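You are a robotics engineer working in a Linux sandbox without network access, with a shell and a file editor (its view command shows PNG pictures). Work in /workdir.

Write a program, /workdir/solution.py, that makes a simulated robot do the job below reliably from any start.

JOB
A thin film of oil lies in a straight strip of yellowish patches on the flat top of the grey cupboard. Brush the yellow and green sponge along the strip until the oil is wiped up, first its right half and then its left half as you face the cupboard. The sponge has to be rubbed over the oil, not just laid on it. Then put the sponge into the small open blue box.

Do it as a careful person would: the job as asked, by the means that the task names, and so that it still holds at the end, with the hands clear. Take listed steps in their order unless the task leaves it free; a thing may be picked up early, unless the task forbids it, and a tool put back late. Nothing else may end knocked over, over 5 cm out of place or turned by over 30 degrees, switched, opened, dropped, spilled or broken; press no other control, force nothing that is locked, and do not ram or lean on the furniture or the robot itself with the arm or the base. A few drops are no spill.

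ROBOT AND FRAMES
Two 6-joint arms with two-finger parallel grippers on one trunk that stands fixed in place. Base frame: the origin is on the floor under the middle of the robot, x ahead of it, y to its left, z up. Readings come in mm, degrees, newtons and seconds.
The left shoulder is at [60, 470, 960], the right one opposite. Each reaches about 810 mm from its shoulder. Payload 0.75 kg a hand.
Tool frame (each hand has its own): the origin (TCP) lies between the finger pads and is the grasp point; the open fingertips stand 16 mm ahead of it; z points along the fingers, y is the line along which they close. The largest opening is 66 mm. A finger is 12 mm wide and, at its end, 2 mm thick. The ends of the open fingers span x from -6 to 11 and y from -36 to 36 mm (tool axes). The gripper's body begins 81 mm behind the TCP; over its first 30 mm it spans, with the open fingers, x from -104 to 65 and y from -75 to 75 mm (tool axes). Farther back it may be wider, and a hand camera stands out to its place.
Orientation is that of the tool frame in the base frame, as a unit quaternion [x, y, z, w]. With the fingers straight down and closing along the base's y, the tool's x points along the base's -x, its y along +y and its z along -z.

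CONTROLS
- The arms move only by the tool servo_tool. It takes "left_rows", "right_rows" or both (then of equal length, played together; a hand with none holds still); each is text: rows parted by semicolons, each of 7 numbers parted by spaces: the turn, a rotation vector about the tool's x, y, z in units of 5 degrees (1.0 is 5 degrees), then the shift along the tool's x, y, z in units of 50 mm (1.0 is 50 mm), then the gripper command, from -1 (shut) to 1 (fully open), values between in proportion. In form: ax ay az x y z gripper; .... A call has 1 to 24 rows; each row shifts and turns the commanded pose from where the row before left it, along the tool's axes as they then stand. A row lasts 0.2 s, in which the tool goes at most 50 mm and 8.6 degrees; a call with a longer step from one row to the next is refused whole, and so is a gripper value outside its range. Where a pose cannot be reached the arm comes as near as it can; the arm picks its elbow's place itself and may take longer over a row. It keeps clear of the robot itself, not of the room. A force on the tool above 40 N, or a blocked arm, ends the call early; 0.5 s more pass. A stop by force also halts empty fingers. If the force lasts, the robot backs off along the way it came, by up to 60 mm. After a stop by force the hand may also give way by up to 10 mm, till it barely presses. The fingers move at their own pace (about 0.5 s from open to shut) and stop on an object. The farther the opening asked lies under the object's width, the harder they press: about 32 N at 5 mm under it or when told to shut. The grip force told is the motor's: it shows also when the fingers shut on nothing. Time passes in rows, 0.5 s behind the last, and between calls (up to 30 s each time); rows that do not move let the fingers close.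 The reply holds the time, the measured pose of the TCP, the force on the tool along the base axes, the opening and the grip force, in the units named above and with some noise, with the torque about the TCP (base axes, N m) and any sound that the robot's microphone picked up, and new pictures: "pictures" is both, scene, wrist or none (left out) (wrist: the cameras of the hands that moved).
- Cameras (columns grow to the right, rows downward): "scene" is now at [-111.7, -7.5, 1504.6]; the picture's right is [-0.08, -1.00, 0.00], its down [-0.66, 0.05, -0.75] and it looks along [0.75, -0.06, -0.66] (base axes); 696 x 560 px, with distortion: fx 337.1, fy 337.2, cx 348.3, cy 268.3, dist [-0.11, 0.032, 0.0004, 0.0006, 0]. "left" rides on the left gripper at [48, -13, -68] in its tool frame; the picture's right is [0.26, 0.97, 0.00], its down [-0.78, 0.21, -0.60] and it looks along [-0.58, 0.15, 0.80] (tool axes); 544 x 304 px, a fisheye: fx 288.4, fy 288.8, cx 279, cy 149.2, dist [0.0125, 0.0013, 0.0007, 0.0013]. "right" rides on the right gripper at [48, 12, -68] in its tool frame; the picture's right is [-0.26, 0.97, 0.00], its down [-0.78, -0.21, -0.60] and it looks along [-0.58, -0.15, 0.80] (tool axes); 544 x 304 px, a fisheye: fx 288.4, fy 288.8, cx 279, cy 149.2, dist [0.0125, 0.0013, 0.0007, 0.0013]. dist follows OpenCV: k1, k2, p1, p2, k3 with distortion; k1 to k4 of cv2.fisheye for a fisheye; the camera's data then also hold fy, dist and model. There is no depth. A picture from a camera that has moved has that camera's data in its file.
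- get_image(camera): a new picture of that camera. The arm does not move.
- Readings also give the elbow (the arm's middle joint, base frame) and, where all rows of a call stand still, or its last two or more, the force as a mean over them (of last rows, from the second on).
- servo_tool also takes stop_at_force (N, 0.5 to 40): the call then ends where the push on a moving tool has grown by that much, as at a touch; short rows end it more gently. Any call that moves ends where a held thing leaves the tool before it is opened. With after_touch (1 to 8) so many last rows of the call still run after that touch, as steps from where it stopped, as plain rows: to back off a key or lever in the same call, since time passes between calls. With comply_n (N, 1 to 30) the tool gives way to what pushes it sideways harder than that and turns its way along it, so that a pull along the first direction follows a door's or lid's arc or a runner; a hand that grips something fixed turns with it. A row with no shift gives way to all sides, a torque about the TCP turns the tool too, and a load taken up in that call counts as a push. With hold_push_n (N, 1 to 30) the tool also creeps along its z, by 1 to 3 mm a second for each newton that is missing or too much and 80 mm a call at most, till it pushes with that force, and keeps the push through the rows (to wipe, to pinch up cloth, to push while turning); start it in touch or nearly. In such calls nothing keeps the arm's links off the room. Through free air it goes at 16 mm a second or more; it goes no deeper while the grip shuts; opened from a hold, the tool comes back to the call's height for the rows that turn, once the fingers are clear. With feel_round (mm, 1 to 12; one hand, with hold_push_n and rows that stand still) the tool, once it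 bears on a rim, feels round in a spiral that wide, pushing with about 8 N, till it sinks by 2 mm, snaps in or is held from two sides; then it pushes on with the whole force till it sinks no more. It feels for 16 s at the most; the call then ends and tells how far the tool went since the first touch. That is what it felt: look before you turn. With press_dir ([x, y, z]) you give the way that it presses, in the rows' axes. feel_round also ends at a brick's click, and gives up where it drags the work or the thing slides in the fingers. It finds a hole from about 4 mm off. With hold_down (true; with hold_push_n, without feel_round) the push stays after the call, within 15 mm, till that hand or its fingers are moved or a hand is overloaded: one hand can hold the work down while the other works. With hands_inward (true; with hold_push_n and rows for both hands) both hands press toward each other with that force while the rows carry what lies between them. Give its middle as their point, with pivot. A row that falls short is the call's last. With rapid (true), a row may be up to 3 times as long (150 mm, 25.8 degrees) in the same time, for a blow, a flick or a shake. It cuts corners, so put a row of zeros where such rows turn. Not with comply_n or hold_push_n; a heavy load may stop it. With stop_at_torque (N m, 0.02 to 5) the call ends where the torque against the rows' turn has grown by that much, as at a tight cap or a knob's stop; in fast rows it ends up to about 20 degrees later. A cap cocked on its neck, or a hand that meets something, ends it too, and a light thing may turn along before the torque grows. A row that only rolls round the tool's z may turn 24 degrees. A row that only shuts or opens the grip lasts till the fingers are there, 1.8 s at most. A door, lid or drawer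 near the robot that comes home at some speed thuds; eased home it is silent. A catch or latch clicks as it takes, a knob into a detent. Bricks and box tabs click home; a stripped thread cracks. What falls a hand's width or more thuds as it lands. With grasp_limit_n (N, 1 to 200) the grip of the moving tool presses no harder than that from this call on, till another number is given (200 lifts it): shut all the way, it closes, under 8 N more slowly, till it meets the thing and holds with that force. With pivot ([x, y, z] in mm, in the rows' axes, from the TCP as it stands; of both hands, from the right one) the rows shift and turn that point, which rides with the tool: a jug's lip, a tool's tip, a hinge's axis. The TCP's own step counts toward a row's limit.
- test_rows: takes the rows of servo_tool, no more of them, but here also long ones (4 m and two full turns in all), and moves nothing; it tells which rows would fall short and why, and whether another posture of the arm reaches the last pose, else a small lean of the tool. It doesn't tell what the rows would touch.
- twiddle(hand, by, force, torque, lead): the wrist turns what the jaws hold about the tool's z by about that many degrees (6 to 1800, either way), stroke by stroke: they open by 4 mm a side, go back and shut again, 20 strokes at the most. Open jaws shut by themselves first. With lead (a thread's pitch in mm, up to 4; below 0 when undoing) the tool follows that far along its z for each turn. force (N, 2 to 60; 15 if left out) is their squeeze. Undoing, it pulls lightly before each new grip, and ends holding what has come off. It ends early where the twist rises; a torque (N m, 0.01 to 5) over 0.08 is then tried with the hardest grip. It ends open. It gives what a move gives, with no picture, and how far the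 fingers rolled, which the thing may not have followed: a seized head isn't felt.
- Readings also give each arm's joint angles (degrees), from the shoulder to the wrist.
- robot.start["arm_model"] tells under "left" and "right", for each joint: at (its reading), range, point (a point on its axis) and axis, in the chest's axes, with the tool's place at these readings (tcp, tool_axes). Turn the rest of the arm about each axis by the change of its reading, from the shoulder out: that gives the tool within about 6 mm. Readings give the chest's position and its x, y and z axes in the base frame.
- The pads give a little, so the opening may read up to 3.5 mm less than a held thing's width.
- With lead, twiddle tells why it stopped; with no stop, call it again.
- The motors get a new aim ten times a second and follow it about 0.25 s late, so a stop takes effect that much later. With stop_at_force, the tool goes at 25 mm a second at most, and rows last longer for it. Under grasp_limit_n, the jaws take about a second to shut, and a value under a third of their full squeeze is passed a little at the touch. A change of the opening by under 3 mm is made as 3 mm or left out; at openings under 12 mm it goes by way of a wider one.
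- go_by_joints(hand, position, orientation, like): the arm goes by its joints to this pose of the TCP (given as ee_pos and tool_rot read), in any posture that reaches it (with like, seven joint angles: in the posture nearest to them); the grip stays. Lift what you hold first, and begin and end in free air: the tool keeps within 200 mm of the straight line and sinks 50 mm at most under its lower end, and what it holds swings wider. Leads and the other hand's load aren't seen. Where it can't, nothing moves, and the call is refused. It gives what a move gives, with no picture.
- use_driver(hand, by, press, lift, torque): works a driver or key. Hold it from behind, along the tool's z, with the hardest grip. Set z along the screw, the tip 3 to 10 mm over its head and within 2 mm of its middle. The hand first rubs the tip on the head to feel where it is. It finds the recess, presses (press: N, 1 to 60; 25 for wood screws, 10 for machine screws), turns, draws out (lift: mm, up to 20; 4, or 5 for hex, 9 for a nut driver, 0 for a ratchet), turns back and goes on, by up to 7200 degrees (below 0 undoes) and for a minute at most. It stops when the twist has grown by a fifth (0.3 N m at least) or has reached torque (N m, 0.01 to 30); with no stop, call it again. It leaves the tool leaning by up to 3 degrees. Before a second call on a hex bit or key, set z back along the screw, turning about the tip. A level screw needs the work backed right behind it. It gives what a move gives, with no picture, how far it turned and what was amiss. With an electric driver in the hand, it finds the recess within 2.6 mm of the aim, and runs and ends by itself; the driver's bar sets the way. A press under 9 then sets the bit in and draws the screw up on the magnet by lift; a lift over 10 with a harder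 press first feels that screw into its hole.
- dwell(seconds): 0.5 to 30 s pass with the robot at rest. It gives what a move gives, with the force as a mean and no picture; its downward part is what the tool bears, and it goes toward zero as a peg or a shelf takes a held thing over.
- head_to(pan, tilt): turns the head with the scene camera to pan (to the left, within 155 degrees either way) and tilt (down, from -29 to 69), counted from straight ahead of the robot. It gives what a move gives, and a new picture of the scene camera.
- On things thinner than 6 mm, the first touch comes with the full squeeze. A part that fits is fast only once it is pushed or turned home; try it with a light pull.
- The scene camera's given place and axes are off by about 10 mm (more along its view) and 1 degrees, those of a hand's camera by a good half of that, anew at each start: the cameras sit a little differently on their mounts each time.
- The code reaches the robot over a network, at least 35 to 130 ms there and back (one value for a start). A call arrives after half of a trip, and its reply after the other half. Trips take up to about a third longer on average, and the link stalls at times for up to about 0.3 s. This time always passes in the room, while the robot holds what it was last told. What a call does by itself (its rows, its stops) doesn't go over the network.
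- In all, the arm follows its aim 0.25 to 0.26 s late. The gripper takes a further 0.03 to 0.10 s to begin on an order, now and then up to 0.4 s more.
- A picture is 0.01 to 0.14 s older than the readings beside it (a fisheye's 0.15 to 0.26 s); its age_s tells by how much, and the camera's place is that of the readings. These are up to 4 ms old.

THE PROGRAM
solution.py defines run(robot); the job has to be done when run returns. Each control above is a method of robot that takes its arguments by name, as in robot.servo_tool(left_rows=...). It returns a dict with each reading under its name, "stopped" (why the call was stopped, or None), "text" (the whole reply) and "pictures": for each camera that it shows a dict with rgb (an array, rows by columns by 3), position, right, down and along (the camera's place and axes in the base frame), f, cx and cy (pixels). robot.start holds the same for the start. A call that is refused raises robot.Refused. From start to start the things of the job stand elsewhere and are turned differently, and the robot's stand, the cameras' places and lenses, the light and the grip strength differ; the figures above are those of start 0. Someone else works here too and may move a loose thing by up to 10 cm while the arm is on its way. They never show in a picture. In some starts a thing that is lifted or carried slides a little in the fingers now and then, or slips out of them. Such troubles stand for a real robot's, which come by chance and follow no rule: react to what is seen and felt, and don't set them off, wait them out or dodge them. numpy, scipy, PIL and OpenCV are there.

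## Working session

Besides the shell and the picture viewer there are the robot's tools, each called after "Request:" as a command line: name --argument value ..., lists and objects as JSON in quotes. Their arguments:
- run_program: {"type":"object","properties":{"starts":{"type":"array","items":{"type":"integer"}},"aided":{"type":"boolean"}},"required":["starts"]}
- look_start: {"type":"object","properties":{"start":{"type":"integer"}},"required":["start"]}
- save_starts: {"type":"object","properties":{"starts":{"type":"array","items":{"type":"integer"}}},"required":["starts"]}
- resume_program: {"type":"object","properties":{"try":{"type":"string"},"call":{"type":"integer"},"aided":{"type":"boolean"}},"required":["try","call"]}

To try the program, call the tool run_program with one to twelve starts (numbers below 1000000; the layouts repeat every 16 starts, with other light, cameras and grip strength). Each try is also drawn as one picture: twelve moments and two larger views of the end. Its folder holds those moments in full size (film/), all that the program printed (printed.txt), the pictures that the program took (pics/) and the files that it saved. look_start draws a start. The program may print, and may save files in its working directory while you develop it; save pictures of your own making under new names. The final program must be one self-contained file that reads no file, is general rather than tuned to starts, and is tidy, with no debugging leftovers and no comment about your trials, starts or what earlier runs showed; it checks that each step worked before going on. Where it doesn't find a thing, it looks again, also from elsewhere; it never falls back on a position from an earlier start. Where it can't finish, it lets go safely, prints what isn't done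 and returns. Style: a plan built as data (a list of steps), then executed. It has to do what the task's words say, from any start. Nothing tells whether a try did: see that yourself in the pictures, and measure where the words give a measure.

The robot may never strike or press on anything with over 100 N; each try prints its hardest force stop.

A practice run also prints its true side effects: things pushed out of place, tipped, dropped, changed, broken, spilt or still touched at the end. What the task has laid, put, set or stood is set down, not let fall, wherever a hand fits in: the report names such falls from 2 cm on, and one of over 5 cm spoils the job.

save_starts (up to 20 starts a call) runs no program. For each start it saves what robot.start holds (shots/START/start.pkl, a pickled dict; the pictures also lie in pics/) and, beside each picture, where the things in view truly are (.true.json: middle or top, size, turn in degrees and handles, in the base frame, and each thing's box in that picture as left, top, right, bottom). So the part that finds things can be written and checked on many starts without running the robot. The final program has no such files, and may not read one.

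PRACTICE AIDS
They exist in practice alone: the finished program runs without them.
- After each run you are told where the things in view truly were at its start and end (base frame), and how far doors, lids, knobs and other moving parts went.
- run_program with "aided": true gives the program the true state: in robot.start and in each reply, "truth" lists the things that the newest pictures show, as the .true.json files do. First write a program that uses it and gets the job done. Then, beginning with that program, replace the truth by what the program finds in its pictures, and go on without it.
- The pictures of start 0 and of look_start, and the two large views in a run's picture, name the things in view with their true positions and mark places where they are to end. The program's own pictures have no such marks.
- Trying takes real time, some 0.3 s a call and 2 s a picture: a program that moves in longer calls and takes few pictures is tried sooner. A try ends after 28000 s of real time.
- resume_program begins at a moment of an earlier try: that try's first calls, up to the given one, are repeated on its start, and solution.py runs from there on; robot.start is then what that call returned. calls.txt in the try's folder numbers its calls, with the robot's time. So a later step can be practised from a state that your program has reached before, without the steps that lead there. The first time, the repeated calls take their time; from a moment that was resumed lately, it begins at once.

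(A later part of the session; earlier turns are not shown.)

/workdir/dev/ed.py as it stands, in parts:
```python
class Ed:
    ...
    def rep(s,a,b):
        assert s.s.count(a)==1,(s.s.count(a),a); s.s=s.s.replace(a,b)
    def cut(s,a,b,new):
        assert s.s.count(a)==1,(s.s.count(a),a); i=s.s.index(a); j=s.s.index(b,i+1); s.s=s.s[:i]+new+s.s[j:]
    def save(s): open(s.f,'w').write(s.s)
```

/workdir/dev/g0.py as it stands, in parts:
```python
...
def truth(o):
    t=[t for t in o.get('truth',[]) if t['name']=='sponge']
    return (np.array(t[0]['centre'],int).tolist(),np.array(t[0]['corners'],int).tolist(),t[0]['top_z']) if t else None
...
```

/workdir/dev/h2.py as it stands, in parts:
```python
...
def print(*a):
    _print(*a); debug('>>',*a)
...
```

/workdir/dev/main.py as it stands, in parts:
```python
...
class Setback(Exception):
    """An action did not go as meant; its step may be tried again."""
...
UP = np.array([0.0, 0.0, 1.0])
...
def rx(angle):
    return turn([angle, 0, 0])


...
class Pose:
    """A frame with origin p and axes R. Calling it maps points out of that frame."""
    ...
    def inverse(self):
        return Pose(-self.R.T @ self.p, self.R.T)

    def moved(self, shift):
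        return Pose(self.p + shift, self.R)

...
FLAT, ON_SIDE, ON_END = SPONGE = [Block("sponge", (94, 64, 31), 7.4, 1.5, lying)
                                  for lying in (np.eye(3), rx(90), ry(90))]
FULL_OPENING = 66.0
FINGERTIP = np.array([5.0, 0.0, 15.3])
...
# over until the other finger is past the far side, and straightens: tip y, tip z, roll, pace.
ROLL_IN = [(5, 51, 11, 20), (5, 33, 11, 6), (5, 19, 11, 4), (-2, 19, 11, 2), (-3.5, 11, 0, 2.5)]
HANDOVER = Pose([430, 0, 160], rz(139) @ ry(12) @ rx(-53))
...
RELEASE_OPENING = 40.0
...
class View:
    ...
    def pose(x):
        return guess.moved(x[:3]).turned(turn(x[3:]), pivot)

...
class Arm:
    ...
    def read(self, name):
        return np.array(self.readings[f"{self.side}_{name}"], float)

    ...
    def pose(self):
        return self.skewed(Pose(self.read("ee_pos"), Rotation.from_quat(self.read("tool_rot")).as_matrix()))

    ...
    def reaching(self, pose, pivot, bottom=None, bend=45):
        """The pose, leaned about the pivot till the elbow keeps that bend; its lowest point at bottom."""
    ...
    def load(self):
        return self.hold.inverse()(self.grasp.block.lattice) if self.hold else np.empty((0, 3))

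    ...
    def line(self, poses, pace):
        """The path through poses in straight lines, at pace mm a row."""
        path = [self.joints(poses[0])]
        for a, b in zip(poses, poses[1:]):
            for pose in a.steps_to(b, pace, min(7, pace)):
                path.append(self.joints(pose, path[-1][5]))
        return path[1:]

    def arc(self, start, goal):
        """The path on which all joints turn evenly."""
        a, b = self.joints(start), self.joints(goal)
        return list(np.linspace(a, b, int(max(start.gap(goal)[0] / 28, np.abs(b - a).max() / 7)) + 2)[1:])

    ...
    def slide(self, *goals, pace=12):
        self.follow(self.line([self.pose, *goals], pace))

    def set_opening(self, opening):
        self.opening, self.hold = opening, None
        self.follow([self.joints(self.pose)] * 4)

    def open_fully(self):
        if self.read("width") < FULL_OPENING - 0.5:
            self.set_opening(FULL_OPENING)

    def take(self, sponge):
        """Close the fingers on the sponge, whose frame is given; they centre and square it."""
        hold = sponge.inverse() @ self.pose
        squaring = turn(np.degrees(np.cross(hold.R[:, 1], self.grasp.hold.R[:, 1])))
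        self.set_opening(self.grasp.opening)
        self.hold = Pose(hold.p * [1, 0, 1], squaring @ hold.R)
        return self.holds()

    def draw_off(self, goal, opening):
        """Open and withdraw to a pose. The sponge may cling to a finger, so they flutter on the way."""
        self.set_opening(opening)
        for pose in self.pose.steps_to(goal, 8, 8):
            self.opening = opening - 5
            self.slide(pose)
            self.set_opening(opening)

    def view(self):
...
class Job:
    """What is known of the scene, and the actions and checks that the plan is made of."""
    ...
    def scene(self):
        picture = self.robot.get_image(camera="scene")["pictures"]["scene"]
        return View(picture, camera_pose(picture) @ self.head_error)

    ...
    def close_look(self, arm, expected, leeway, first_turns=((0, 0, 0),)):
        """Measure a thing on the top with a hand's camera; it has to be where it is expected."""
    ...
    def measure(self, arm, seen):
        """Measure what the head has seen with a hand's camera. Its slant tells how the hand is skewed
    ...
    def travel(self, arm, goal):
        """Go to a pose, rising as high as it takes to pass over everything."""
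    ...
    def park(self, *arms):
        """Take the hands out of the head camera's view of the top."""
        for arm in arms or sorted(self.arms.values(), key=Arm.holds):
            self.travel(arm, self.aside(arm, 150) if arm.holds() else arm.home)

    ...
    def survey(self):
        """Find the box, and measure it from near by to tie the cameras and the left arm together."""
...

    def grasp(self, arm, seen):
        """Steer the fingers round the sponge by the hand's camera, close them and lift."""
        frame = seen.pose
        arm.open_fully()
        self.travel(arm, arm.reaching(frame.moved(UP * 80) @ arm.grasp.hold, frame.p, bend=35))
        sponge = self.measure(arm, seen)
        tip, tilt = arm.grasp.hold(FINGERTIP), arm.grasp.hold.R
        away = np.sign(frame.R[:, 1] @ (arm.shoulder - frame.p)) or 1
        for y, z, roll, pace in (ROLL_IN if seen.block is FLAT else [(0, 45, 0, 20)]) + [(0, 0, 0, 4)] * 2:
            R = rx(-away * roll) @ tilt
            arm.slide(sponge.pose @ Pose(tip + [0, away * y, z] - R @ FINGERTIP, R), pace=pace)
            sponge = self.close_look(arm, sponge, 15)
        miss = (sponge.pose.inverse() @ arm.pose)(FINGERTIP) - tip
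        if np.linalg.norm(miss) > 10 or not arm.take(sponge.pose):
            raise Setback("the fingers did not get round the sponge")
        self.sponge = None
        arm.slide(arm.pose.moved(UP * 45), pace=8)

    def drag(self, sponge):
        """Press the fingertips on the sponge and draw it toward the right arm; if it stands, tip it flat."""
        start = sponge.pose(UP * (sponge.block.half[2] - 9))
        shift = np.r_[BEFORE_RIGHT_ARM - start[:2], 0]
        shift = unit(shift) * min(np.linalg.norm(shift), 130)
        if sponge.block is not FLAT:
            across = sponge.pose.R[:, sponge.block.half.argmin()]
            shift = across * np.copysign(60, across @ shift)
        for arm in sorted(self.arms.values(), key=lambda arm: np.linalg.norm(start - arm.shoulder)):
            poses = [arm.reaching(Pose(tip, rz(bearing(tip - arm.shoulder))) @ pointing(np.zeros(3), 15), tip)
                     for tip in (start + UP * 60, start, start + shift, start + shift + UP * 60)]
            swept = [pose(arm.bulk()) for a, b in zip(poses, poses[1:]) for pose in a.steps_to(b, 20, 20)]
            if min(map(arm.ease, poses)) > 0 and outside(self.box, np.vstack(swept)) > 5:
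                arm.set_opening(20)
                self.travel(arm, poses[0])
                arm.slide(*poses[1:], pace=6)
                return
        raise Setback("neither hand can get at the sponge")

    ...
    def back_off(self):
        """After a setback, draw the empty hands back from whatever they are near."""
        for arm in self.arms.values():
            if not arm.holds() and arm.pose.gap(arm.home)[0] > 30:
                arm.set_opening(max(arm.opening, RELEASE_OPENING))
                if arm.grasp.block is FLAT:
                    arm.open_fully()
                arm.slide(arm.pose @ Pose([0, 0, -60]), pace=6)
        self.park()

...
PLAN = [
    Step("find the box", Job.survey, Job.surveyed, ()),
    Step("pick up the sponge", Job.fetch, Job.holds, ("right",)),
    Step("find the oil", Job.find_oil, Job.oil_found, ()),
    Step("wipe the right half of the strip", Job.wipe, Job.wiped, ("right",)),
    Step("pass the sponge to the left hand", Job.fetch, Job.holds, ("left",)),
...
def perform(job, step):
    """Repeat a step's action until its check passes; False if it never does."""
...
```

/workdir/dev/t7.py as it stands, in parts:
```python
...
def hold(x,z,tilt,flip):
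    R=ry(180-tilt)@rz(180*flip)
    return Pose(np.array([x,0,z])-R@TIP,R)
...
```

```bash
cd /workdir; ls runs; ls runs/025* | head -30; cat dev/t28.py; cat dev/h2.py; cat dev/build.sh; cat dev/ed.py; cat dev/ld.py
```

```text
002_start0
003_start0
004_start0
005_start2
006_start2
007_start2
008_start2
009_start2
010_start0
010_start11
011_start0
011_start1
011_start10
011_start11
011_start13
011_start3
011_start4
011_start5
011_start6
011_start7
011_start8
011_start9
012_start0
013_start0
013_start11
013_start14
014_start1
014_start10
014_start13
014_start15
014_start2
014_start3
014_start4
014_start5
014_start6
014_start7
014_start8
014_start9
015_start10
015_start101
015_start102
015_start103
015_start104
015_start105
015_start106
015_start107
015_start108
015_start109
015_start110
015_start12
016_start1
016_start10
016_start11
016_start4
016_start5
016_start9
017_start1
017_start10
017_start106
017_start107
017_start108
017_start110
017_start111
017_start112
017_start113
017_start114
017_start12
017_start7
018_start110
019_start110
020_start110
021_start110
022_start106
022_start110
022_start200
022_start201
022_start202
022_start203
022_start204
022_start205
022_start206
022_start207
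022_start208
022_start209
023_start200
023_start201
023_start202
023_start203
023_start204
023_start205
023_start206
023_start207
023_start208
023_start209
024_start200
024_start201
024_start202
024_start203
024_start204
024_start205
024_start206
024_start207
024_start208
024_start209
025_start1008
025_start1009
025_start1010
025_start1011
025_start1012
025_start1013
025_start1014
025_start1015
025_start1016
025_start1017
025_start1018
025_start1019
026_start1013
026_start213
runs/025_start1008:
calls.txt
film
film.png
pics
printed.txt
solution.py

runs/025_start1009:
calls.txt
film
film.png
pics
printed.txt
solution.py

runs/025_start1010:
calls.txt
film
film.png
pics
printed.txt
solution.py

runs/025_start1011:
calls.txt
film
film.png
pics
printed.txt
import glob,re,sys
for d in sorted(sum((glob.glob('runs/%03d_start*'%int(n)) for n in sys.argv[1:]),[]),key=lambda d:(int(d.split('start')[1])%16,d)):
    T=[l for l in open(d+'/debug.txt').read().split('== find the oil')[0].split('== wipe')[0].split('\n') if 'close sponge' in l][3:]; o=[]
    for l in T:
        tip=[float(x) for x in re.search(r'tip \[(.*?)\]',l)[1].split()]; sl=[float(x) for x in re.search(r'slant \[(.*?)\]',l)[1].split()]
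        o.append('y%5.1f z%5.1f m%s r%4.0f'%(tip[1],tip[2],re.search(r'mis (\S+)',l)[1],sl[0]))
    print('%2d %-14s'%(int(d.split('start')[1])%16,d[5:]),' | '.join(o))


import pickle, time
np.set_printoptions(precision=1,suppress=True,linewidth=250)
class Log:
    def __init__(s,robot):
        s.r=robot; s.log=[('start',{},robot.start)]; s.start=robot.start; s.Refused=robot.Refused; s.truth={}
    def __getattr__(s,n):
        def f(**k):
            o=getattr(s.r,n)(**k); s.log.append((n,k,o))
            for t in o.get('truth') or []: s.truth[t['name'].split()[-1]]=t
            if o.get('stopped'): (debug if 'left the tool' in o['stopped'] else print)('   STOP',len(s.log)-1,o['stopped'][:90],o.get('left_grasp_force'),o.get('right_grasp_force'))
            return o
        return f
_R=None; _D=[]
def debug(*a):
    def f(x):
        if isinstance(x,Sighting):
            t=_R.truth.get(x.block.name)
            return '%s%s %s hd %.1f mis %.2f'%(x.block.name,int(x.block.half[2]),x.pose.p,bearing(x.pose.R[:,0]),x.misfit)+(' ERR %s'%(x.pose.p-t['centre']) if t else '')
        if isinstance(x,np.ndarray) and x.ndim==2: return str(x[:,:2].round().astype(int).tolist())
        if isinstance(x,float): return '%.2f'%x
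        return str(x)
    _D.append('[%d] '%(len(_R.log)-1)+' '.join(map(f,a)))
_print=print
def print(*a):
    _print(*a); debug('>>',*a)
_run=run
def run(robot):
    global _R
    _R=Log(robot); _D.clear()
    try: globals().get('exp',_run)(_R)
    finally:
        pickle.dump(_R.log,open('log.pkl','wb')); open('debug.txt','w').write('\n'.join(_D)+'\n')
_J=None
_init=Job.__init__
def _i(s,r):
    global _J; _J=s; _init(s,r)
Job.__init__=_i
def closeup():
    if _J.strip is not None and not _J.holds('right') and not _J.holds('left'):
        A=_J.arms['right']; _J.aim_camera(A,_J.strip.mean(0),230); A.view(); debug('closeup'); _J.park()
def exp(r):
    _run(r); closeup()
grep -v '^ *debug(' dev/main.py > solution.py
class Ed:
    def __init__(s,f='dev/main.py'): s.f=f; s.s=open(f).read()
    def rep(s,a,b):
        assert s.s.count(a)==1,(s.s.count(a),a); s.s=s.s.replace(a,b)
    def cut(s,a,b,new):
        assert s.s.count(a)==1,(s.s.count(a),a); i=s.s.index(a); j=s.s.index(b,i+1); s.s=s.s[:i]+new+s.s[j:]
    def save(s): open(s.f,'w').write(s.s)
import pickle,json,glob,sys,time,numpy as np
np.set_printoptions(precision=1,suppress=True,linewidth=200)
exec(open('/workdir/dev/main.py').read())
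debug=print
def runlog(n,s='*'): return pickle.load(open(sorted(glob.glob('/workdir/runs/%03d_start%s'%(n,s)))[0]+'/log.pkl','rb'))
def tyaw(t):
    if 'yaw' in t: return (t['yaw']+90)%180
    c=np.array(t['corners'])[:,:2]; e=max((c[1]-c[0],c[2]-c[1]),key=np.linalg.norm); return bearing(e)%180
from PIL import Image
def draw(v,name,f=None,centre=None,w=50,k=4,rgb=None):
    im=(255*(np.clip(v.rgb,0,255)/255)**.7).astype(np.uint8)
    im=cv2.resize(im,None,fx=k,fy=k,interpolation=cv2.INTER_CUBIC)
    if f is not None:
        h=cv2.convexHull(((v.project(f.pose(f.block.points))+.5)*k).astype(np.int32)); cv2.polylines(im,[h],True,(255,255,255),1)
    for e in v.outlines(name):
        for u in e: cv2.circle(im,tuple(((u+.5)*k).astype(int).tolist()),1,(255,0,0),-1)
    if centre is None: return im
    c=v.project(centre)*k
    return cv2.getRectSubPix(im,(2*w*k,2*w*k),(float(c[0]),float(c[1])))
def sheet(ims,n,name='dev/a.png'):
    ims=list(ims)
    while len(ims)%n: ims.append(ims[0]*0)
    Image.fromarray(np.vstack([np.hstack(ims[i:i+n]) for i in range(0,len(ims),n)])).save(name)
```

```bash
cd /workdir; python3 dev/t28.py 14 15 16 17 22 23 24 26 2>&1 | cut -c1-230; cat runs/025_start1013/printed.txt; ls runs/025_start1013/pics | head -50
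```

```text
 0 017_start112   y -5.1 z 14.7 m0.42 r  -1 | y  0.3 z 15.8 m0.37 r  -0 | y  0.8 z  5.0 m0.34 r  -0 | y -0.0 z -6.3 m0.52 r  -1 | y  0.4 z -4.0 m0.39 r  -0
 0 022_start208   y -5.9 z 11.8 m0.67 r  -2 | y -0.2 z 15.7 m0.47 r   0 | y  0.8 z  5.8 m0.36 r  -0 | y -0.5 z -5.7 m0.53 r  -0 | y  0.4 z -4.5 m0.42 r  -0
 0 023_start208   y -6.5 z 12.1 m0.64 r  -2 | y -0.3 z 15.3 m0.30 r  -1 | y  0.5 z  5.9 m0.37 r  -0 | y -0.3 z -5.5 m0.47 r  -0 | y -0.5 z -6.3 m0.54 r  -0
 0 024_start208   y -5.0 z 11.5 m0.65 r  -2 | y -0.3 z 15.1 m0.30 r  -1 | y  0.8 z  6.3 m0.36 r  -0 | y -0.5 z -5.2 m0.54 r  -0 | y -0.3 z -5.8 m0.51 r  -0
 1 014_start1     y  4.1 z 13.9 m0.47 r   0 | y  0.1 z 13.8 m0.50 r  -1 | y -0.9 z  5.9 m0.49 r   0 | y  0.2 z -4.6 m0.66 r   0 | y -0.4 z -5.8 m0.87 r   0
 1 016_start1     
 1 017_start1     y  5.3 z 14.0 m0.35 r  -1 | y  0.2 z 14.1 m0.33 r  -1 | y -0.7 z  6.2 m0.34 r  -0 | y -0.2 z -6.6 m0.38 r  -0 | y  0.1 z -4.9 m0.36 r  -0
 1 017_start113   y  4.5 z 14.4 m0.28 r  -0 | y  0.4 z 14.0 m0.30 r  -0 | y -1.0 z  6.1 m0.29 r  -0 | y  0.3 z -5.0 m0.28 r  -0 | y  0.5 z -5.7 m0.30 r  -0
 1 022_start209   y  3.7 z 13.1 m0.32 r  -0 | y  0.3 z 14.3 m0.33 r  -0 | y -1.0 z  6.9 m0.35 r  -0 | y -0.5 z -5.6 m0.37 r   0 | y  0.5 z -6.6 m0.37 r  -0
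 1 023_start209   y  3.7 z 13.6 m0.34 r   0 | y  0.3 z 14.3 m0.37 r   0 | y -0.9 z  5.8 m0.34 r   0 | y -0.4 z -4.8 m0.39 r   0 | y -0.6 z -4.9 m0.35 r   0
 1 024_start209   y  4.2 z 13.8 m0.31 r  -0 | y  0.3 z 13.0 m0.33 r  -0 | y -1.0 z  7.2 m0.31 r   0 | y -0.5 z -5.9 m0.38 r  -0 | y -0.4 z -6.0 m0.38 r  -0
 2 014_start2     y  3.3 z 15.0 m0.44 r  -2 | y  0.6 z 14.9 m0.55 r  -2 | y -0.8 z  5.0 m0.68 r  -2 | y  0.7 z -4.2 m0.79 r  -1 | y  0.3 z -5.0 m0.89 r  -1
 2 017_start114   y  5.5 z 14.7 m0.33 r   0 | y  0.2 z 14.8 m0.32 r   0 | y -1.0 z  6.5 m0.31 r   0 | y  0.7 z -5.7 m0.37 r   0 | y  0.6 z -6.1 m0.37 r   0
 3 014_start3     y -5.4 z 14.6 m0.50 r   1 | y -0.3 z 13.8 m0.40 r   0 | y  0.9 z  4.4 m0.56 r  -0 | y -0.3 z -6.0 m0.93 r   0 | y  0.3 z -4.0 m0.73 r   0
 4 014_start4     y -4.3 z 14.6 m0.66 r   0 | y  0.0 z 13.9 m0.52 r   2 | y  0.3 z  9.1 m0.49 r   3 | y  0.5 z -5.2 m0.98 r   3 | y  0.4 z -6.0 m1.00 r   2
 4 016_start4     
 5 014_start5     y -5.5 z 14.0 m0.71 r  -4 | y -1.2 z 13.4 m0.69 r  -1 | y -0.5 z  5.2 m0.67 r  -1 | y  0.0 z -4.2 m1.03 r  -0 | y  0.2 z -6.6 m1.00 r  -1
 5 015_start101   y -6.0 z 13.4 m0.67 r  -3 | y -1.3 z 13.5 m0.68 r  -1 | y -0.6 z  4.8 m0.61 r  -1 | y -0.5 z -4.5 m0.91 r  -1 | y  0.6 z -7.4 m0.96 r  -1
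 5 016_start5     
 5 026_start1013  y -6.8 z 14.2 m0.42 r  -2 | y -1.6 z 12.8 m0.43 r  -2 | y -0.8 z  6.1 m0.34 r  -0 | y  0.5 z -6.4 m0.42 r   0 | y  0.4 z -6.4 m0.47 r   0
 5 026_start213   y -6.5 z 13.3 m0.42 r  -3 | y -1.3 z 12.1 m0.29 r  -1 | y -0.3 z  6.8 m0.32 r   0 | y  0.0 z -4.7 m0.41 r   0 | y -0.0 z -6.5 m0.45 r   0
 6 014_start6     y  3.5 z 14.1 m0.33 r  -3 | y  0.0 z 14.5 m0.36 r  -4 | y -1.0 z  6.4 m0.42 r  -3 | y -0.5 z -4.3 m0.67 r  -3 | y  0.2 z -4.5 m0.64 r  -3
 6 015_start102   y  3.1 z 13.9 m0.38 r  -4 | y -0.0 z 14.2 m0.51 r  -4 | y -1.0 z  7.2 m0.53 r  -3 | y -0.4 z -4.0 m0.79 r  -3 | y  0.5 z -7.1 m0.99 r  -3
 7 014_start7     y -4.7 z 14.6 m0.37 r  -0 | y -0.5 z 12.8 m0.39 r  -0 | y  0.6 z  6.5 m0.60 r  -1 | y  0.2 z -5.0 m1.08 r  -1 | y -0.1 z -5.3 m1.04 r  -0
 7 015_start103   y -4.8 z 13.4 m0.48 r  -3 | y  0.3 z 13.8 m0.61 r  -2 | y  0.5 z  6.0 m0.44 r  -1 | y  0.3 z -4.6 m0.81 r  -1 | y  0.4 z -6.9 m0.98 r  -1
 7 017_start7     y -5.3 z 14.1 m0.37 r  -1 | y -0.4 z 13.3 m0.39 r  -0 | y  0.9 z  5.2 m0.41 r  -0 | y  0.4 z -5.2 m0.54 r  -0 | y -0.1 z -6.0 m0.56 r   0
 8 014_start8     y -3.9 z 12.4 m0.47 r  -2 | y  0.5 z 15.4 m0.34 r   0 | y  0.9 z  5.2 m0.42 r   0 | y -0.2 z -6.2 m0.93 r   0 | y  0.2 z -7.8 m0.97 r   0
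 8 015_start104   y -5.3 z 14.7 m0.40 r   0 | y -0.4 z 15.1 m0.35 r   0 | y  0.7 z  5.0 m0.52 r  -0 | y -0.6 z -6.4 m0.99 r   0 | y -0.1 z -7.3 m0.98 r   1
 8 022_start200   y -5.3 z 11.6 m0.49 r  -2 | y  0.3 z 15.5 m0.47 r  -0 | y  0.9 z  5.7 m0.35 r  -0 | y -0.4 z -6.6 m0.56 r   0 | y -0.4 z -5.9 m0.57 r  -0
 8 023_start200   y -4.5 z 11.6 m0.53 r  -2 | y  0.6 z 15.0 m0.33 r   0 | y  0.7 z  6.0 m0.34 r  -0 | y -0.4 z -6.7 m0.54 r  -0 | y -0.4 z -6.0 m0.57 r  -0
 8 024_start200   y -5.0 z 12.7 m0.48 r  -2 | y  0.3 z 15.7 m0.33 r  -0 | y  0.9 z  5.3 m0.30 r  -0 | y -0.5 z -6.8 m0.52 r  -0 | y -0.5 z -6.8 m0.54 r  -0
 9 014_start9     y  5.3 z 14.4 m0.46 r  -1 | y -0.1 z 15.4 m0.38 r  -2 | y -0.4 z  7.1 m0.46 r  -2 | y  0.3 z -5.4 m0.77 r  -2 | y  0.0 z -6.3 m0.83 r  -2
 9 015_start105   y  4.7 z 14.2 m0.44 r  -2 | y -0.1 z 14.9 m0.38 r  -2 | y  0.9 z  7.8 m0.47 r  -2 | y -0.5 z -4.4 m0.84 r  -2 | y -0.4 z -5.5 m0.85 r  -2
 9 016_start9     
 9 022_start201   y  7.0 z 14.3 m0.29 r   0 | y  0.1 z 14.9 m0.30 r   1 | y  0.2 z  7.5 m0.30 r  -0 | y -0.3 z -4.8 m0.42 r  -1 | y -0.3 z -5.8 m0.39 r  -0
 9 023_start201   y  5.3 z 14.2 m0.28 r  -0 | y -0.0 z 14.5 m0.29 r  -0 | y -0.1 z  8.3 m0.30 r  -0 | y -0.4 z -5.0 m0.41 r  -1 | y -0.1 z -5.2 m0.36 r  -0
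 9 024_start201   y  5.6 z 13.7 m0.28 r   0 | y  0.2 z 14.3 m0.31 r   0 | y -0.2 z  8.6 m0.32 r  -0 | y -0.2 z -5.5 m0.39 r  -0 | y -0.3 z -5.0 m0.39 r  -1
10 014_start10    y  5.0 z 11.2 m0.56 r  -1 | y  0.3 z 15.6 m0.36 r  -1 | y -0.9 z  6.4 m0.38 r  -1 | y  0.1 z -5.9 m0.72 r  -1 | y  0.2 z -5.9 m0.77 r  -1
10 015_start10    y  5.4 z 12.2 m0.58 r  -0 | y  0.4 z 14.4 m0.37 r  -1 | y -0.6 z  6.8 m0.37 r  -1 | y -0.5 z  0.3 m0.62 r  -1 | y  0.1 z-10.9 m0.87 r  -1
10 015_start106   y  4.0 z 14.7 m0.35 r  -1 | y  0.0 z 14.0 m0.36 r  -2 | y -0.4 z  6.5 m0.45 r  -1 | y -0.4 z -6.4 m0.74 r  -1 | y  0.4 z -2.4 m0.64 r  -1
10 016_start10    
10 017_start10    y  5.8 z 11.6 m0.48 r   0 | y  0.3 z 13.3 m0.30 r   0 | y -0.7 z  7.3 m0.30 r  -0 | y -0.5 z -0.5 m0.30 r  -0 | y  0.7 z-10.0 m0.41 r  -0
10 017_start106   y  3.7 z 12.0 m0.31 r  -0 | y  0.1 z 14.2 m0.27 r   0 | y -0.8 z  5.5 m0.30 r  -0 | y -0.5 z -4.6 m0.33 r  -0 | y  0.2 z -6.9 m0.34 r   0
10 022_start106   y  4.0 z 10.5 m0.30 r   0 | y  0.3 z 16.8 m0.26 r   1 | y -0.9 z  4.9 m0.31 r  -0 | y -0.3 z -4.4 m0.34 r   0 | y -0.2 z -4.5 m0.34 r   1
10 022_start202   y  5.4 z 12.8 m0.30 r   0 | y  0.2 z 13.8 m0.30 r  -0 | y -0.9 z  6.5 m0.30 r   0 | y -0.5 z -4.6 m0.32 r  -0 | y  0.5 z -5.7 m0.34 r  -0
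10 023_start202   y  5.2 z 13.0 m0.31 r   0 | y -0.0 z 14.3 m0.31 r   0 | y -1.0 z  5.4 m0.32 r   0 | y  0.1 z -5.0 m0.31 r   0 | y  0.5 z -5.9 m0.34 r   0
10 024_start202   y  5.1 z 14.3 m0.27 r  -0 | y  0.0 z 14.2 m0.29 r  -0 | y -0.9 z  5.7 m0.32 r  -0 | y -0.4 z -4.5 m0.32 r  -0 | y  0.4 z -4.2 m0.32 r  -0
11 015_start107   y -4.4 z 14.9 m0.42 r   2 | y -0.5 z 13.8 m0.29 r   2 | y  0.8 z  7.4 m0.42 r   2 | y  0.1 z -4.7 m0.86 r   2 | y -0.5 z -7.5 m1.02 r   2
11 016_start11    
11 017_start107   y -3.0 z 16.5 m0.30 r   0 | y -0.2 z 14.1 m0.32 r   1 | y  0.9 z  6.4 m0.31 r  -0 | y -0.3 z -3.7 m0.51 r  -0 | y  0.1 z -5.6 m0.45 r  -0
11 022_start203   y -4.6 z 13.7 m0.43 r   1 | y  0.3 z 13.9 m0.31 r   2 | y  0.8 z  7.5 m0.33 r   2 | y -0.3 z -4.8 m0.45 r   2 | y -0.2 z -5.8 m0.55 r   2
11 023_start203   y -2.7 z 13.2 m0.35 r   2 | y -0.1 z 14.1 m0.29 r   2 | y  0.9 z  7.0 m0.32 r   2 | y -0.1 z -6.0 m0.48 r   2 | y -0.4 z -4.4 m0.50 r   2
11 024_start203   y -5.0 z 15.1 m0.27 r   0 | y -0.1 z 12.9 m0.30 r  -0 | y  0.9 z  8.1 m0.30 r   0 | y  0.3 z -4.6 m0.41 r   0 | y -0.4 z -5.6 m0.48 r   0
12 015_start108   y -4.2 z 14.4 m0.32 r   2 | y -0.1 z 14.6 m0.32 r   3 | y  0.8 z  7.7 m0.39 r   2 | y  0.4 z -5.5 m0.81 r   3 | y -0.3 z -6.7 m0.91 r   3
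12 015_start12    y -3.4 z 15.8 m0.45 r   0 | y  0.0 z 14.2 m0.35 r   3 | y  0.9 z  8.3 m0.49 r   3 | y  0.4 z -5.5 m0.95 r   3 | y -0.4 z -6.7 m1.02 r   3
12 017_start108   y -4.7 z 13.7 m0.34 r   0 | y -0.1 z 14.9 m0.30 r   0 | y  0.8 z  7.9 m0.30 r   0 | y -0.2 z -5.5 m0.49 r   0 | y  0.1 z -4.3 m0.44 r  -0
12 017_start12    y -4.9 z 12.4 m0.46 r  -2 | y -0.3 z 15.0 m0.42 r  -0 | y  0.6 z  7.9 m0.36 r   0 | y  0.4 z -6.1 m0.53 r   0 | y  0.3 z -4.5 m0.46 r   0
12 022_start204   y -5.4 z 12.2 m0.54 r  -1 | y  0.2 z 15.7 m0.30 r   0 | y  0.8 z  7.9 m0.34 r  -0 | y  0.2 z -5.3 m0.53 r   0 | y  0.1 z -4.6 m0.52 r   0
12 023_start204   y -5.6 z 14.0 m0.36 r  -1 | y -0.9 z 14.9 m0.31 r   0 | y  0.9 z  7.6 m0.32 r   0 | y -0.1 z -5.7 m0.56 r  -0 | y -0.1 z -4.8 m0.52 r  -0
12 024_start204   y -4.3 z 14.6 m0.38 r  -1 | y  0.0 z 15.7 m0.29 r   0 | y  0.8 z  6.6 m0.34 r   0 | y  0.4 z -4.8 m0.50 r   0 | y  0.0 z -4.8 m0.49 r   0
13 014_start13    y  4.2 z 16.0 m0.33 r  -2 | y  0.0 z 14.7 m0.37 r  -2 | y -0.9 z  7.1 m0.41 r  -2 | y  0.3 z -7.6 m0.83 r  -2 | y -0.3 z -5.7 m0.65 r  -2
13 015_start109   y  4.1 z 13.0 m0.41 r  -2 | y  0.2 z 14.6 m0.40 r  -2 | y -0.9 z  8.0 m0.46 r  -2 | y -0.4 z -5.6 m0.70 r  -2 | y -0.0 z -4.3 m0.62 r  -2
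13 022_start205   y  5.4 z 12.5 m0.31 r  -0 | y  0.2 z 16.0 m0.32 r  -0 | y -0.8 z  6.2 m0.30 r  -0 | y -0.3 z -4.5 m0.38 r  -0 | y -0.3 z -4.9 m0.41 r  -0
13 023_start205   y  4.9 z 13.7 m0.32 r  -0 | y -0.0 z 14.6 m0.31 r  -1 | y -0.9 z  6.5 m0.32 r  -0 | y -0.4 z -3.3 m0.40 r  -0 | y -0.2 z -4.7 m0.37 r  -0
13 024_start205   y -5.8 z 14.7 m0.54 r  -2 | y -0.2 z 13.2 m0.30 r   0 | y  0.6 z  6.8 m0.35 r   0 | y -0.3 z -5.6 m0.48 r  -0 | y -0.4 z -6.8 m0.47 r  -0
14 015_start110   y  5.5 z 13.4 m0.72 r   1 | y  0.2 z 12.4 m0.59 r   1 | y -0.9 z  7.3 m0.60 r   2 | y  0.7 z -7.9 m0.93 r   2 | y -0.3 z -3.7 m0.88 r   3
14 017_start110   y  2.9 z 13.9 m0.43 r   0 | y  0.3 z 14.2 m0.44 r   0 | y -0.9 z  6.1 m0.50 r   0 | y  0.2 z -4.5 m0.57 r   0 | y  0.4 z -5.6 m0.49 r  -0
14 022_start110   y  3.7 z 13.7 m0.47 r   0 | y  0.0 z 13.4 m0.44 r   0 | y -0.9 z  6.1 m0.44 r   1 | y  0.3 z -4.9 m0.53 r   0 | y  0.5 z -6.3 m0.54 r   1
14 022_start206   y  4.7 z 13.5 m0.34 r  -0 | y  0.2 z 13.2 m0.33 r  -0 | y -0.6 z  6.9 m0.34 r  -0 | y -0.5 z -4.7 m0.38 r   0 | y  0.3 z -5.2 m0.36 r  -0
14 023_start206   y  4.1 z 13.2 m0.34 r  -0 | y  0.4 z 12.8 m0.34 r   0 | y -0.9 z  6.9 m0.36 r   0 | y -0.3 z -3.9 m0.38 r   0 | y  0.1 z -7.5 m0.39 r   0
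14 024_start206   y  4.5 z 13.1 m0.33 r   0 | y  0.4 z 13.4 m0.30 r   0 | y -0.8 z  6.2 m0.32 r   0 | y -0.5 z -4.3 m0.35 r   0 | y  0.2 z -5.4 m0.33 r   0
15 014_start15    y  6.5 z 14.8 m0.50 r   4 | y  0.0 z 13.3 m0.37 r   4 | y -0.9 z  4.9 m0.53 r   3 | y  0.6 z -5.9 m0.77 r   3 | y -0.0 z -5.5 m0.65 r   4
15 017_start111   y  4.9 z 13.7 m0.32 r   0 | y  0.1 z 13.8 m0.32 r  -0 | y -0.7 z  6.0 m0.33 r   0 | y -0.1 z -3.6 m0.34 r   0 | y  0.4 z -7.3 m0.36 r   0
15 022_start207   y  5.3 z 13.1 m0.28 r  -0 | y  0.0 z 14.1 m0.30 r  -0 | y -0.7 z  6.1 m0.33 r   0 | y  0.0 z -4.5 m0.34 r   0 | y  0.0 z -5.5 m0.34 r   0
15 023_start207   y  5.4 z 14.0 m0.29 r  -0 | y  0.3 z 14.6 m0.30 r  -0 | y -1.0 z  5.1 m0.34 r   0 | y  0.2 z -5.5 m0.34 r   0 | y  0.5 z -6.6 m0.31 r   0
15 024_start207   y  4.7 z 14.5 m0.28 r  -0 | y  0.1 z 14.0 m0.29 r  -0 | y -1.0 z  5.5 m0.32 r   0 | y  0.4 z -5.1 m0.32 r   0 | y  0.5 z -6.2 m0.34 r   0
Setback in 'pick up the sponge': the sponge is no longer where it was
Setback in 'pick up the sponge': the sponge is nowhere to be seen
Setback in 'pick up the sponge': the sponge is nowhere to be seen
Setback in 'pick up the sponge': the sponge is nowhere to be seen
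Not done: pick up the sponge; find the oil; wipe the right half of the strip; pass the sponge to the left hand; wipe the left half of the strip; put the sponge into the box and take the hands away
000_left.json
000_left.png
000_right.json
000_right.png
000_scene.json
000_scene.png
001_scene.json
001_scene.png
002_right.json
002_right.png
003_left.json
003_left.png
006_scene.json
006_scene.png
008_left.json
008_left.png
009_scene.json
009_scene.png
011_left.json
011_left.png
012_scene.json
012_scene.png
014_scene.json
014_scene.png
015_scene.json
015_scene.png
016_scene.json
016_scene.png
017_scene.json
017_scene.png
023_right.json
023_right.png
024_scene.json
024_scene.png
026_right.json
026_right.png
028_right.json
028_right.png
031_right.json
031_right.png
033_right.json
033_right.png
035_right.json
035_right.png
038_right.json
038_right.png
045_scene.json
045_scene.png
046_scene.json
046_scene.png
```

```bash
cd /workdir; cat runs/026_start1013/debug.txt | cut -c1-220; cat dev/calls.py; python3 dev/calls.py 26 1013 right 17 42 | cut -c1-220; python3 - <<'E'
import pickle
L=pickle.load(open('runs/026_start1013/log.pkl','rb'))
print(L[0][2]['arm_model']['right']['range'])
E
```

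```text
[2] seat right [ 40.7  14.2 -60.8] 0.96
[3] seat left [ 49.1 -14.1 -71.1] 1.00
[5] cands [(40, 0.24, 0.0)]
[5] found box box40 [493.3 329.  940. ] hd 1.7 mis 0.24 ERR [23.3 -2.   0. ]
[7] close box40 [464.8 325.5 939.4] hd 3.8 mis 0.46 ERR [-5.2 -5.5 -0.6] tip [-95.9  10.4 138.7] slant [-3.2  2.2  2.2]
[8] shows box 3059 2958 0
[8] skew left [ 3.8 -0.7 -2.2] box40 [470.1 330.9 942.2] hd 1.7 mis 0.46 ERR [ 0.1 -0.1  2.2] gap 28.67
[8] aligned [-2.3  4.2 -1.8 -0.6 -0.4 -0.3] 902.21
[10] close box40 [470.3 330.9 942.9] hd 1.9 mis 0.43 ERR [ 0.3 -0.1  2.9] tip [-101.6   12.2  113.2] slant [0.2 0.  0.3]
[11] shows box 3167 2803 0
[11] skew left [ 3.6 -0.8 -2.4] box40 [470.3 329.9 943. ] hd 1.7 mis 0.43 ERR [ 0.3 -1.1  3. ] gap 0.74
[11] aligned [-2.   3.9 -1.6 -0.5 -0.3 -0.2] 903.00
[13] cands [(40, 0.24, 0.0)]
[13] found box box40 [471.  329.9 943. ] hd 2.3 mis 0.24 ERR [ 1.  -1.1  3. ]
[14] shows box 3164 2960 0
[15] cands [(15, 0.28, 0.02), (32, 1.05, 0.39)]
[15] found sponge sponge15 [ 371.2 -141.5  918.5] hd 40.9 mis 0.28 ERR [1.2 0.5 2.5]
[19] close sponge15 [ 370.7 -134.6  921.6] hd 42.2 mis 0.23 ERR [0.7 7.4 5.6] tip [-1.9 -8.  70.9] slant [-1.  -1.3  1.2]
[20] shows sponge 1395 1254 0
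[20] skew right [ 1.2  1.2 -1.2] sponge15 [ 368.6 -134.9  921.4] hd 40.9 mis 0.23 ERR [-1.4  7.1  5.4] gap 7.54
[20] aligned [-4.2  4.3  6.3 -0.6 -0.4  0.1] 904.45
[22] close sponge15 [ 369.8 -138.   920.5] hd 40.7 mis 0.46 ERR [-0.2  4.   4.5] tip [ 0.5 -5.5 46.8] slant [-2.7  0.8 -0.2]
[24] close sponge15 [ 369.1 -136.9  920.9] hd 41.0 mis 0.37 ERR [-0.9  5.1  4.9] tip [-0.6 -6.6 27.7] slant [-2.8  0.5  0.3]
[26] close sponge15 [ 368.6 -136.6  920.7] hd 40.9 mis 0.42 ERR [-1.4  5.4  4.7] tip [ 0.6 -6.8 14.2] slant [-2.1  0.2 -0. ]
[28] close sponge15 [ 367.  -134.3  920.8] hd 39.1 mis 0.43 ERR [-2.   5.7  4.8] tip [-0.6 -1.6 12.8] slant [-2.2  0.1 -1.8]
[30] close sponge15 [ 364.4 -130.8  921.5] hd 40.0 mis 0.34 ERR [-4.6 10.2  5.5] tip [ 1.  -0.8  6.1] slant [-0.1 -0.3  0.9]
[32] close sponge15 [ 364.1 -131.3  921. ] hd 39.7 mis 0.42 ERR [-4.9  8.7  5. ] tip [-0.8  0.5 -6.4] slant [ 0.3 -0.3 -0.4]
[34] close sponge15 [ 364.3 -131.1  921.6] hd 39.7 mis 0.47 ERR [-4.7  8.9  5.6] tip [-0.5  0.4 -6.4] slant [ 0.3 -0.2  0. ]
[35]    STOP 35 stopped in row 1 (right hand): the held thing left the tool; the commanded pose is now the 0.10 9.70
exec(open('dev/ld.py').read())
L=runlog(int(sys.argv[1]),sys.argv[2]); side=sys.argv[3]
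for i in range(int(sys.argv[4]),min(int(sys.argv[5]),len(L))):
    n,k,o=L[i]
    if side+'_rows' in k: print(i,len(k[side+'_rows'].split(';')),o['time'],o[side+'_ee_pos'],o[side+'_joint angles'],o[side+'_contact_force'],o[side+'_width'],o[side+'_grasp_force'],(o['stopped'] or '')[:60])
17 24 27.2 [366.9, -157.7, 1006.0] [47.6, -3.6, 0.0, 111.4, -7.3, 38.4, -164.3] [1.5, 0.5, 6.7] 66.0 0.1 
18 3 28.4 [362.8, -150.4, 1002.3] [48.6, -3.2, 0.0, 112.0, -7.7, 36.8, -167.6] [2.0, 1.3, 6.9] 66.0 0.2 
21 4 30.2 [363.6, -148.7, 977.3] [43.2, -1.8, 0.0, 116.6, 15.6, 29.2, -173.4] [1.7, 2.2, 7.3] 66.0 0.1 
23 5 32.0 [363.1, -149.9, 958.8] [44.5, -0.2, 0.0, 118.1, 10.2, 26.4, -173.7] [1.5, 0.1, 7.0] 66.0 0.1 
25 5 33.9 [363.9, -149.6, 945.0] [44.6, 1.1, 0.0, 119.7, 10.8, 23.2, -173.4] [1.5, 1.3, 8.4] 66.0 0.0 
27 7 36.1 [358.0, -144.4, 943.5] [45.5, 1.2, 0.0, 120.0, 11.9, 22.6, -173.2] [-0.6, -1.1, 4.3] 66.0 0.1 
29 9 38.6 [355.5, -138.6, 937.2] [52.8, 2.8, 0.0, 119.2, -24.8, 24.6, -149.0] [-6.2, -10.3, 0.4] 66.0 0.0 
31 4 40.2 [353.3, -139.7, 924.3] [51.5, 3.5, 0.0, 121.2, -20.1, 20.4, -153.7] [1.2, 3.4, 6.1] 66.0 0.1 
33 2 41.4 [353.7, -139.3, 924.8] [51.4, 3.5, 0.0, 121.2, -19.9, 20.2, -152.8] [-2.2, -3.9, -4.2] 66.0 0.0 
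35 5 43.0 [354.2, -138.5, 926.4] [51.3, 3.5, 0.0, 120.9, -18.9, 20.4, -153.7] [-2.1, -0.7, -0.2] 33.6 9.7 stopped in row 1 (right hand): the held thing left the tool;
36 5 44.6 [354.6, -138.3, 926.4] [51.5, 3.5, 0.0, 121.0, -20.7, 20.1, -151.9] [1.4, 0.8, 7.3] 33.6 9.5 
37 7 46.7 [353.8, -139.8, 963.4] [51.4, -0.2, 0.0, 117.0, -14.2, 28.5, -159.1] [0.1, -0.1, -10.9] 33.2 9.2 
[[-175.0, 175.0], [-104.0, 70.0], [0.0, 0.0], [2.0, 178.0], [-175.0, 175.0], [-105.0, 126.0], [-175.0, 175.0]]
```

```bash
cd /workdir; cp dev/main.py dev/main_v3.py; python3 - <<'E'
exec(open('dev/ed.py').read())
e=Ed()
e.cut('''    def grasp(self, arm, seen):''','''    def drag(self''','''    def grasp(self, arm, seen):
        """Steer the fingers round the sponge by the hand's camera, close them and lift."""
        frame, tip = seen.pose, arm.grasp.hold(FINGERTIP)

        def stage(sense, y, z, roll):
            R = rx(-sense * roll) @ arm.grasp.hold.R
            return sponge.pose @ Pose(tip + [0, sense * y, z] - R @ FINGERTIP, R)

        arm.open_fully()
        self.travel(arm, arm.reaching(frame.moved(UP * 80) @ arm.grasp.hold, frame.p, bend=35))
        sponge = self.measure(arm, seen)
        sense = np.sign(frame.R[:, 1] @ (arm.shoulder - frame.p)) or 1
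        if not arm.rolls_to(stage(sense, *ROLL_IN[2][:3])):
            sense = -sense
        for y, z, roll, pace in (ROLL_IN if seen.block is FLAT else [(0, 45, 0, 20)]) + [(0, 0, 0, 4)] * 2:
            arm.slide(stage(sense, y, z, roll), pace=pace)
            try:
                sponge = self.close_look(arm, sponge, 15)
            except Setback:
                # Between the fingers it may only be tilted, and then closing them sets it square.
                if z > 0:
                    raise
        miss = (sponge.pose.inverse() @ arm.pose)(FINGERTIP) - tip
        if np.linalg.norm(miss) > 10 or not arm.take(sponge.pose):
            raise Setback("the fingers did not get round the sponge")
        self.sponge = None
        arm.slide(arm.pose.moved(UP * 45), pace=8)

''')
e.rep('''    def arc(self, start, goal):''','''    def rolls_to(self, goal):
        """Whether the wrist can roll far enough for a straight move to that pose."""
        return abs(self.line([self.pose, goal], 20)[-1][5]) < self.ROLL_LIMIT

    def arc(self, start, goal):''')
e.rep("(-2, 19, 11, 2), (-3.5, 11, 0, 2.5)]","(-4, 19, 11, 2), (-5, 11, 0, 2.5)]")
e.save()
E
cat dev/e10.py; grep -n "" runs/025_start1013/calls.txt | sed -n 20,48p | cut -c1-200; tail -30 solution.py
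```

```text
# fault injection: open the fingers for a moment at a chosen point
LAY={(417,-277):0,(470,-263):1,(396,-167):8,(422,-240):9,(535,-201):10,(523,-118):11,(402,-245):12,(506,-90):13,(495,-190):14,(429,-191):15}
def exp(r):
    c=[t['centre'] for t in r.start['truth'] if 'sponge' in t['name']]
    st={'n':0,'done':False,'phase':None}
    def mode():
        c=r.truth0['centre']; return MODES[LAY[int(c[0]),int(c[1])]]
    orig=Arm.play
    def play(s,path):
        if 'truth0' not in r.__dict__ and 'sponge' in r.truth: r.truth0=r.truth['sponge']
        if s.hold is not None and not st['done']:
            ph=[l for l in _D if '==' in l][-1]; key,side,n=mode()
            if key in ph and s.side==side:
                st['n']+=1
                if st['n']==n:
                    st['done']=True; k=len(path)//2; orig(s,path[:k]); print('INJECT',mode())
                    r.servo_tool(**{s.side+'_rows':'0 0 0 0 0 0 1; 0 0 0 0 0 0 1; 0 0 0 0 0 -0.6 1; 0 0 0 0 0 0.3 1; 0 0 0 0 0 -0.8 1'})
                    r.servo_tool(**{s.side+'_rows':';'.join(['0 0 0 0 0 0 %f'%(s.opening/33-1)]*2)},pictures='scene'); print(r.truth['sponge']['centre'])
                    path=[s.joints(s.pose)]
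            
        return orig(s,path)
    Arm.play=play
    try: _run(r)
    finally: Arm.play=orig
    closeup()
MODES={0:('right half','right',1),1:('right half','right',3),8:('pass','right',1),9:('left half','left',1),10:('left half','left',3),11:('left half','left',2),12:('put the','left',1),13:('left half','left',4),14:('left half','left',3),15:('put the','left',1)}
FAR={10:(95,30),11:(90,40),13:(70,70)}
_pk=Job.pick_up
def pk(s,arms):
    global BEFORE_RIGHT_ARM
    c=_R.truth0['centre']; lay=LAY[int(c[0]),int(c[1])]
    if lay in FAR and not hasattr(s,'far'):
        s.far=1; old=BEFORE_RIGHT_ARM; BEFORE_RIGHT_ARM=np.array(c[:2])+FAR[lay]
        try: s.sponge=s.locate(SPONGE); s.drag(s.sponge)
        finally: BEFORE_RIGHT_ARM=old
        s.park(); s.scene(); print('MOVED to',_R.truth['sponge']['centre'])
    return _pk(s,arms)
Job.pick_up=pk
for k in FAR: MODES[k]=('none','left',1)
MODES[0]=('left half','left',5); MODES[1]=('put the','left',1); MODES[8]=('left half','left',4); MODES[15]=('left half','left',6)
20:20 27.2 s get_image
21:21 27.5 s get_image
22:22 29.1 s servo_tool
23:23 29.2 s get_image
24:24 30.9 s servo_tool
25:25 31.0 s get_image
26:26 32.7 s servo_tool
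27:27 32.8 s get_image
28:28 34.8 s servo_tool
29:29 34.9 s get_image
30:30 37.4 s servo_tool
31:31 37.5 s get_image
32:32 39.2 s servo_tool
33:33 39.3 s get_image
34:34 41.1 s servo_tool
35:35 44.1 s servo_tool
36:36 49.6 s servo_tool
37:37 54.8 s servo_tool
38:38 54.8 s get_image
39:39 55.0 s get_image
40:40 56.3 s head_to
41:41 56.4 s get_image
42:42 58.0 s head_to
43:43 58.1 s get_image
44:44 59.4 s head_to
45:45 59.5 s get_image
46:46 62.0 s servo_tool
47:47 62.1 s get_image
48:48 64.6 s servo_tool
            t=_R.truth.get(x.block.name)
            return '%s%s %s hd %.1f mis %.2f'%(x.block.name,int(x.block.half[2]),x.pose.p,bearing(x.pose.R[:,0]),x.misfit)+(' ERR %s'%(x.pose.p-t['centre']) if t else '')
        if isinstance(x,np.ndarray) and x.ndim==2: return str(x[:,:2].round().astype(int).tolist())
        if isinstance(x,float): return '%.2f'%x
        return str(x)
    _D.append('[%d] '%(len(_R.log)-1)+' '.join(map(f,a)))
_print=print
def print(*a):
    _print(*a); debug('>>',*a)
_run=run
def run(robot):
    global _R
    _R=Log(robot); _D.clear()
    try: globals().get('exp',_run)(_R)
    finally:
        pickle.dump(_R.log,open('log.pkl','wb')); open('debug.txt','w').write('\n'.join(_D)+'\n')
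_J=None
_init=Job.__init__
def _i(s,r):
    global _J; _J=s; _init(s,r)
Job.__init__=_i
def closeup():
    if _J.strip is not None and not _J.holds('right') and not _J.holds('left'):
        A=_J.arms['right']; _J.aim_camera(A,_J.strip.mean(0),230); A.view(); debug('closeup'); _J.park()
def exp(r):
    _run(r); closeup()
def exp(r):
    J=Job(r); J.survey()
    try: J.fetch('right'); J.arms['right'].view()
    except Setback as s: print(s)
```

```bash
cd /workdir; python3 - <<'E'
from PIL import Image
import numpy as np
ims=[np.array(Image.open('runs/025_start1013/pics/%03d_right.png'%i).convert('RGB')) for i in (31,33,35,38)]
Image.fromarray(np.vstack([np.hstack(ims[:2]),np.hstack(ims[2:])])).save('dev/a.png')
E
```

```text
(no output)
```

View /workdir/dev/a.png

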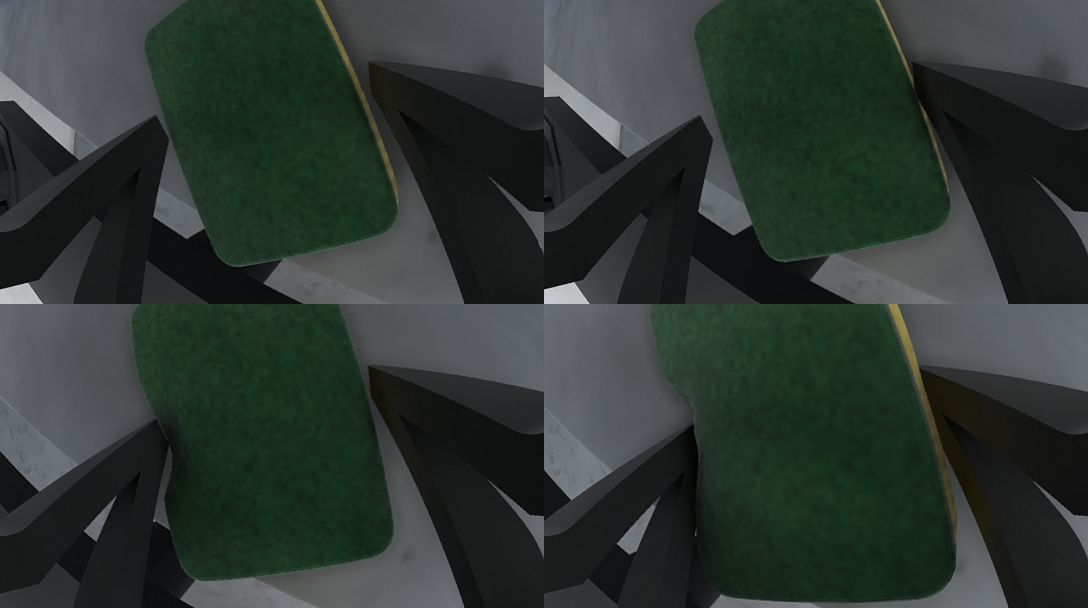

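```bash
cd /workdir; python3 - <<'E'
exec(open('dev/ed.py').read())
e=Ed()
e.rep("(-4, 19, 11, 2), (-5, 11, 0, 2.5)]","(-4, 19, 11, 2), (-7, 11, 0, 2)]")
e.rep('''                arm.set_opening(max(arm.opening, RELEASE_OPENING))
                if arm.grasp.block is FLAT:
                    arm.open_fully()
                arm.slide(arm.pose @ Pose([0, 0, -60]), pace=6)
''','''                opening = FULL_OPENING if arm.grasp.block is FLAT else max(arm.opening, RELEASE_OPENING)
                arm.draw_off(arm.pose @ Pose([0, 0, -60]), opening)
''')
e.save()
E
cat > dev/e11.py <<'E'


def exp(r):
    global ROLL_IN
    J=Job(r); J.survey(); J.scene(); c=r.truth['sponge']['centre']; old=ROLL_IN
    bad={(417,-277):1.5,(470,-263):2.5,(396,-167):3.5,(429,-191):5}.get((int(c[0]),int(c[1])))
    _g=Job.grasp; n=[0]
    def g(s,*a):
        global ROLL_IN
        n[0]+=1
        ROLL_IN=old[:3]+[(bad,19,11,2),(bad,11,0,2)] if bad and n[0]==1 else old
        return _g(s,*a)
    Job.grasp=g
    try: print('bad',bad,perform(J,PLAN[1]),n); J.arms['right'].view(); J.park(); J.scene()
    finally: ROLL_IN=old; Job.grasp=_g
    if bad: print(perform(J,PLAN[4])); J.arms['left'].view()
E
cat dev/main.py dev/h2.py dev/e11.py > solution.py
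```

```text
(no output)
```

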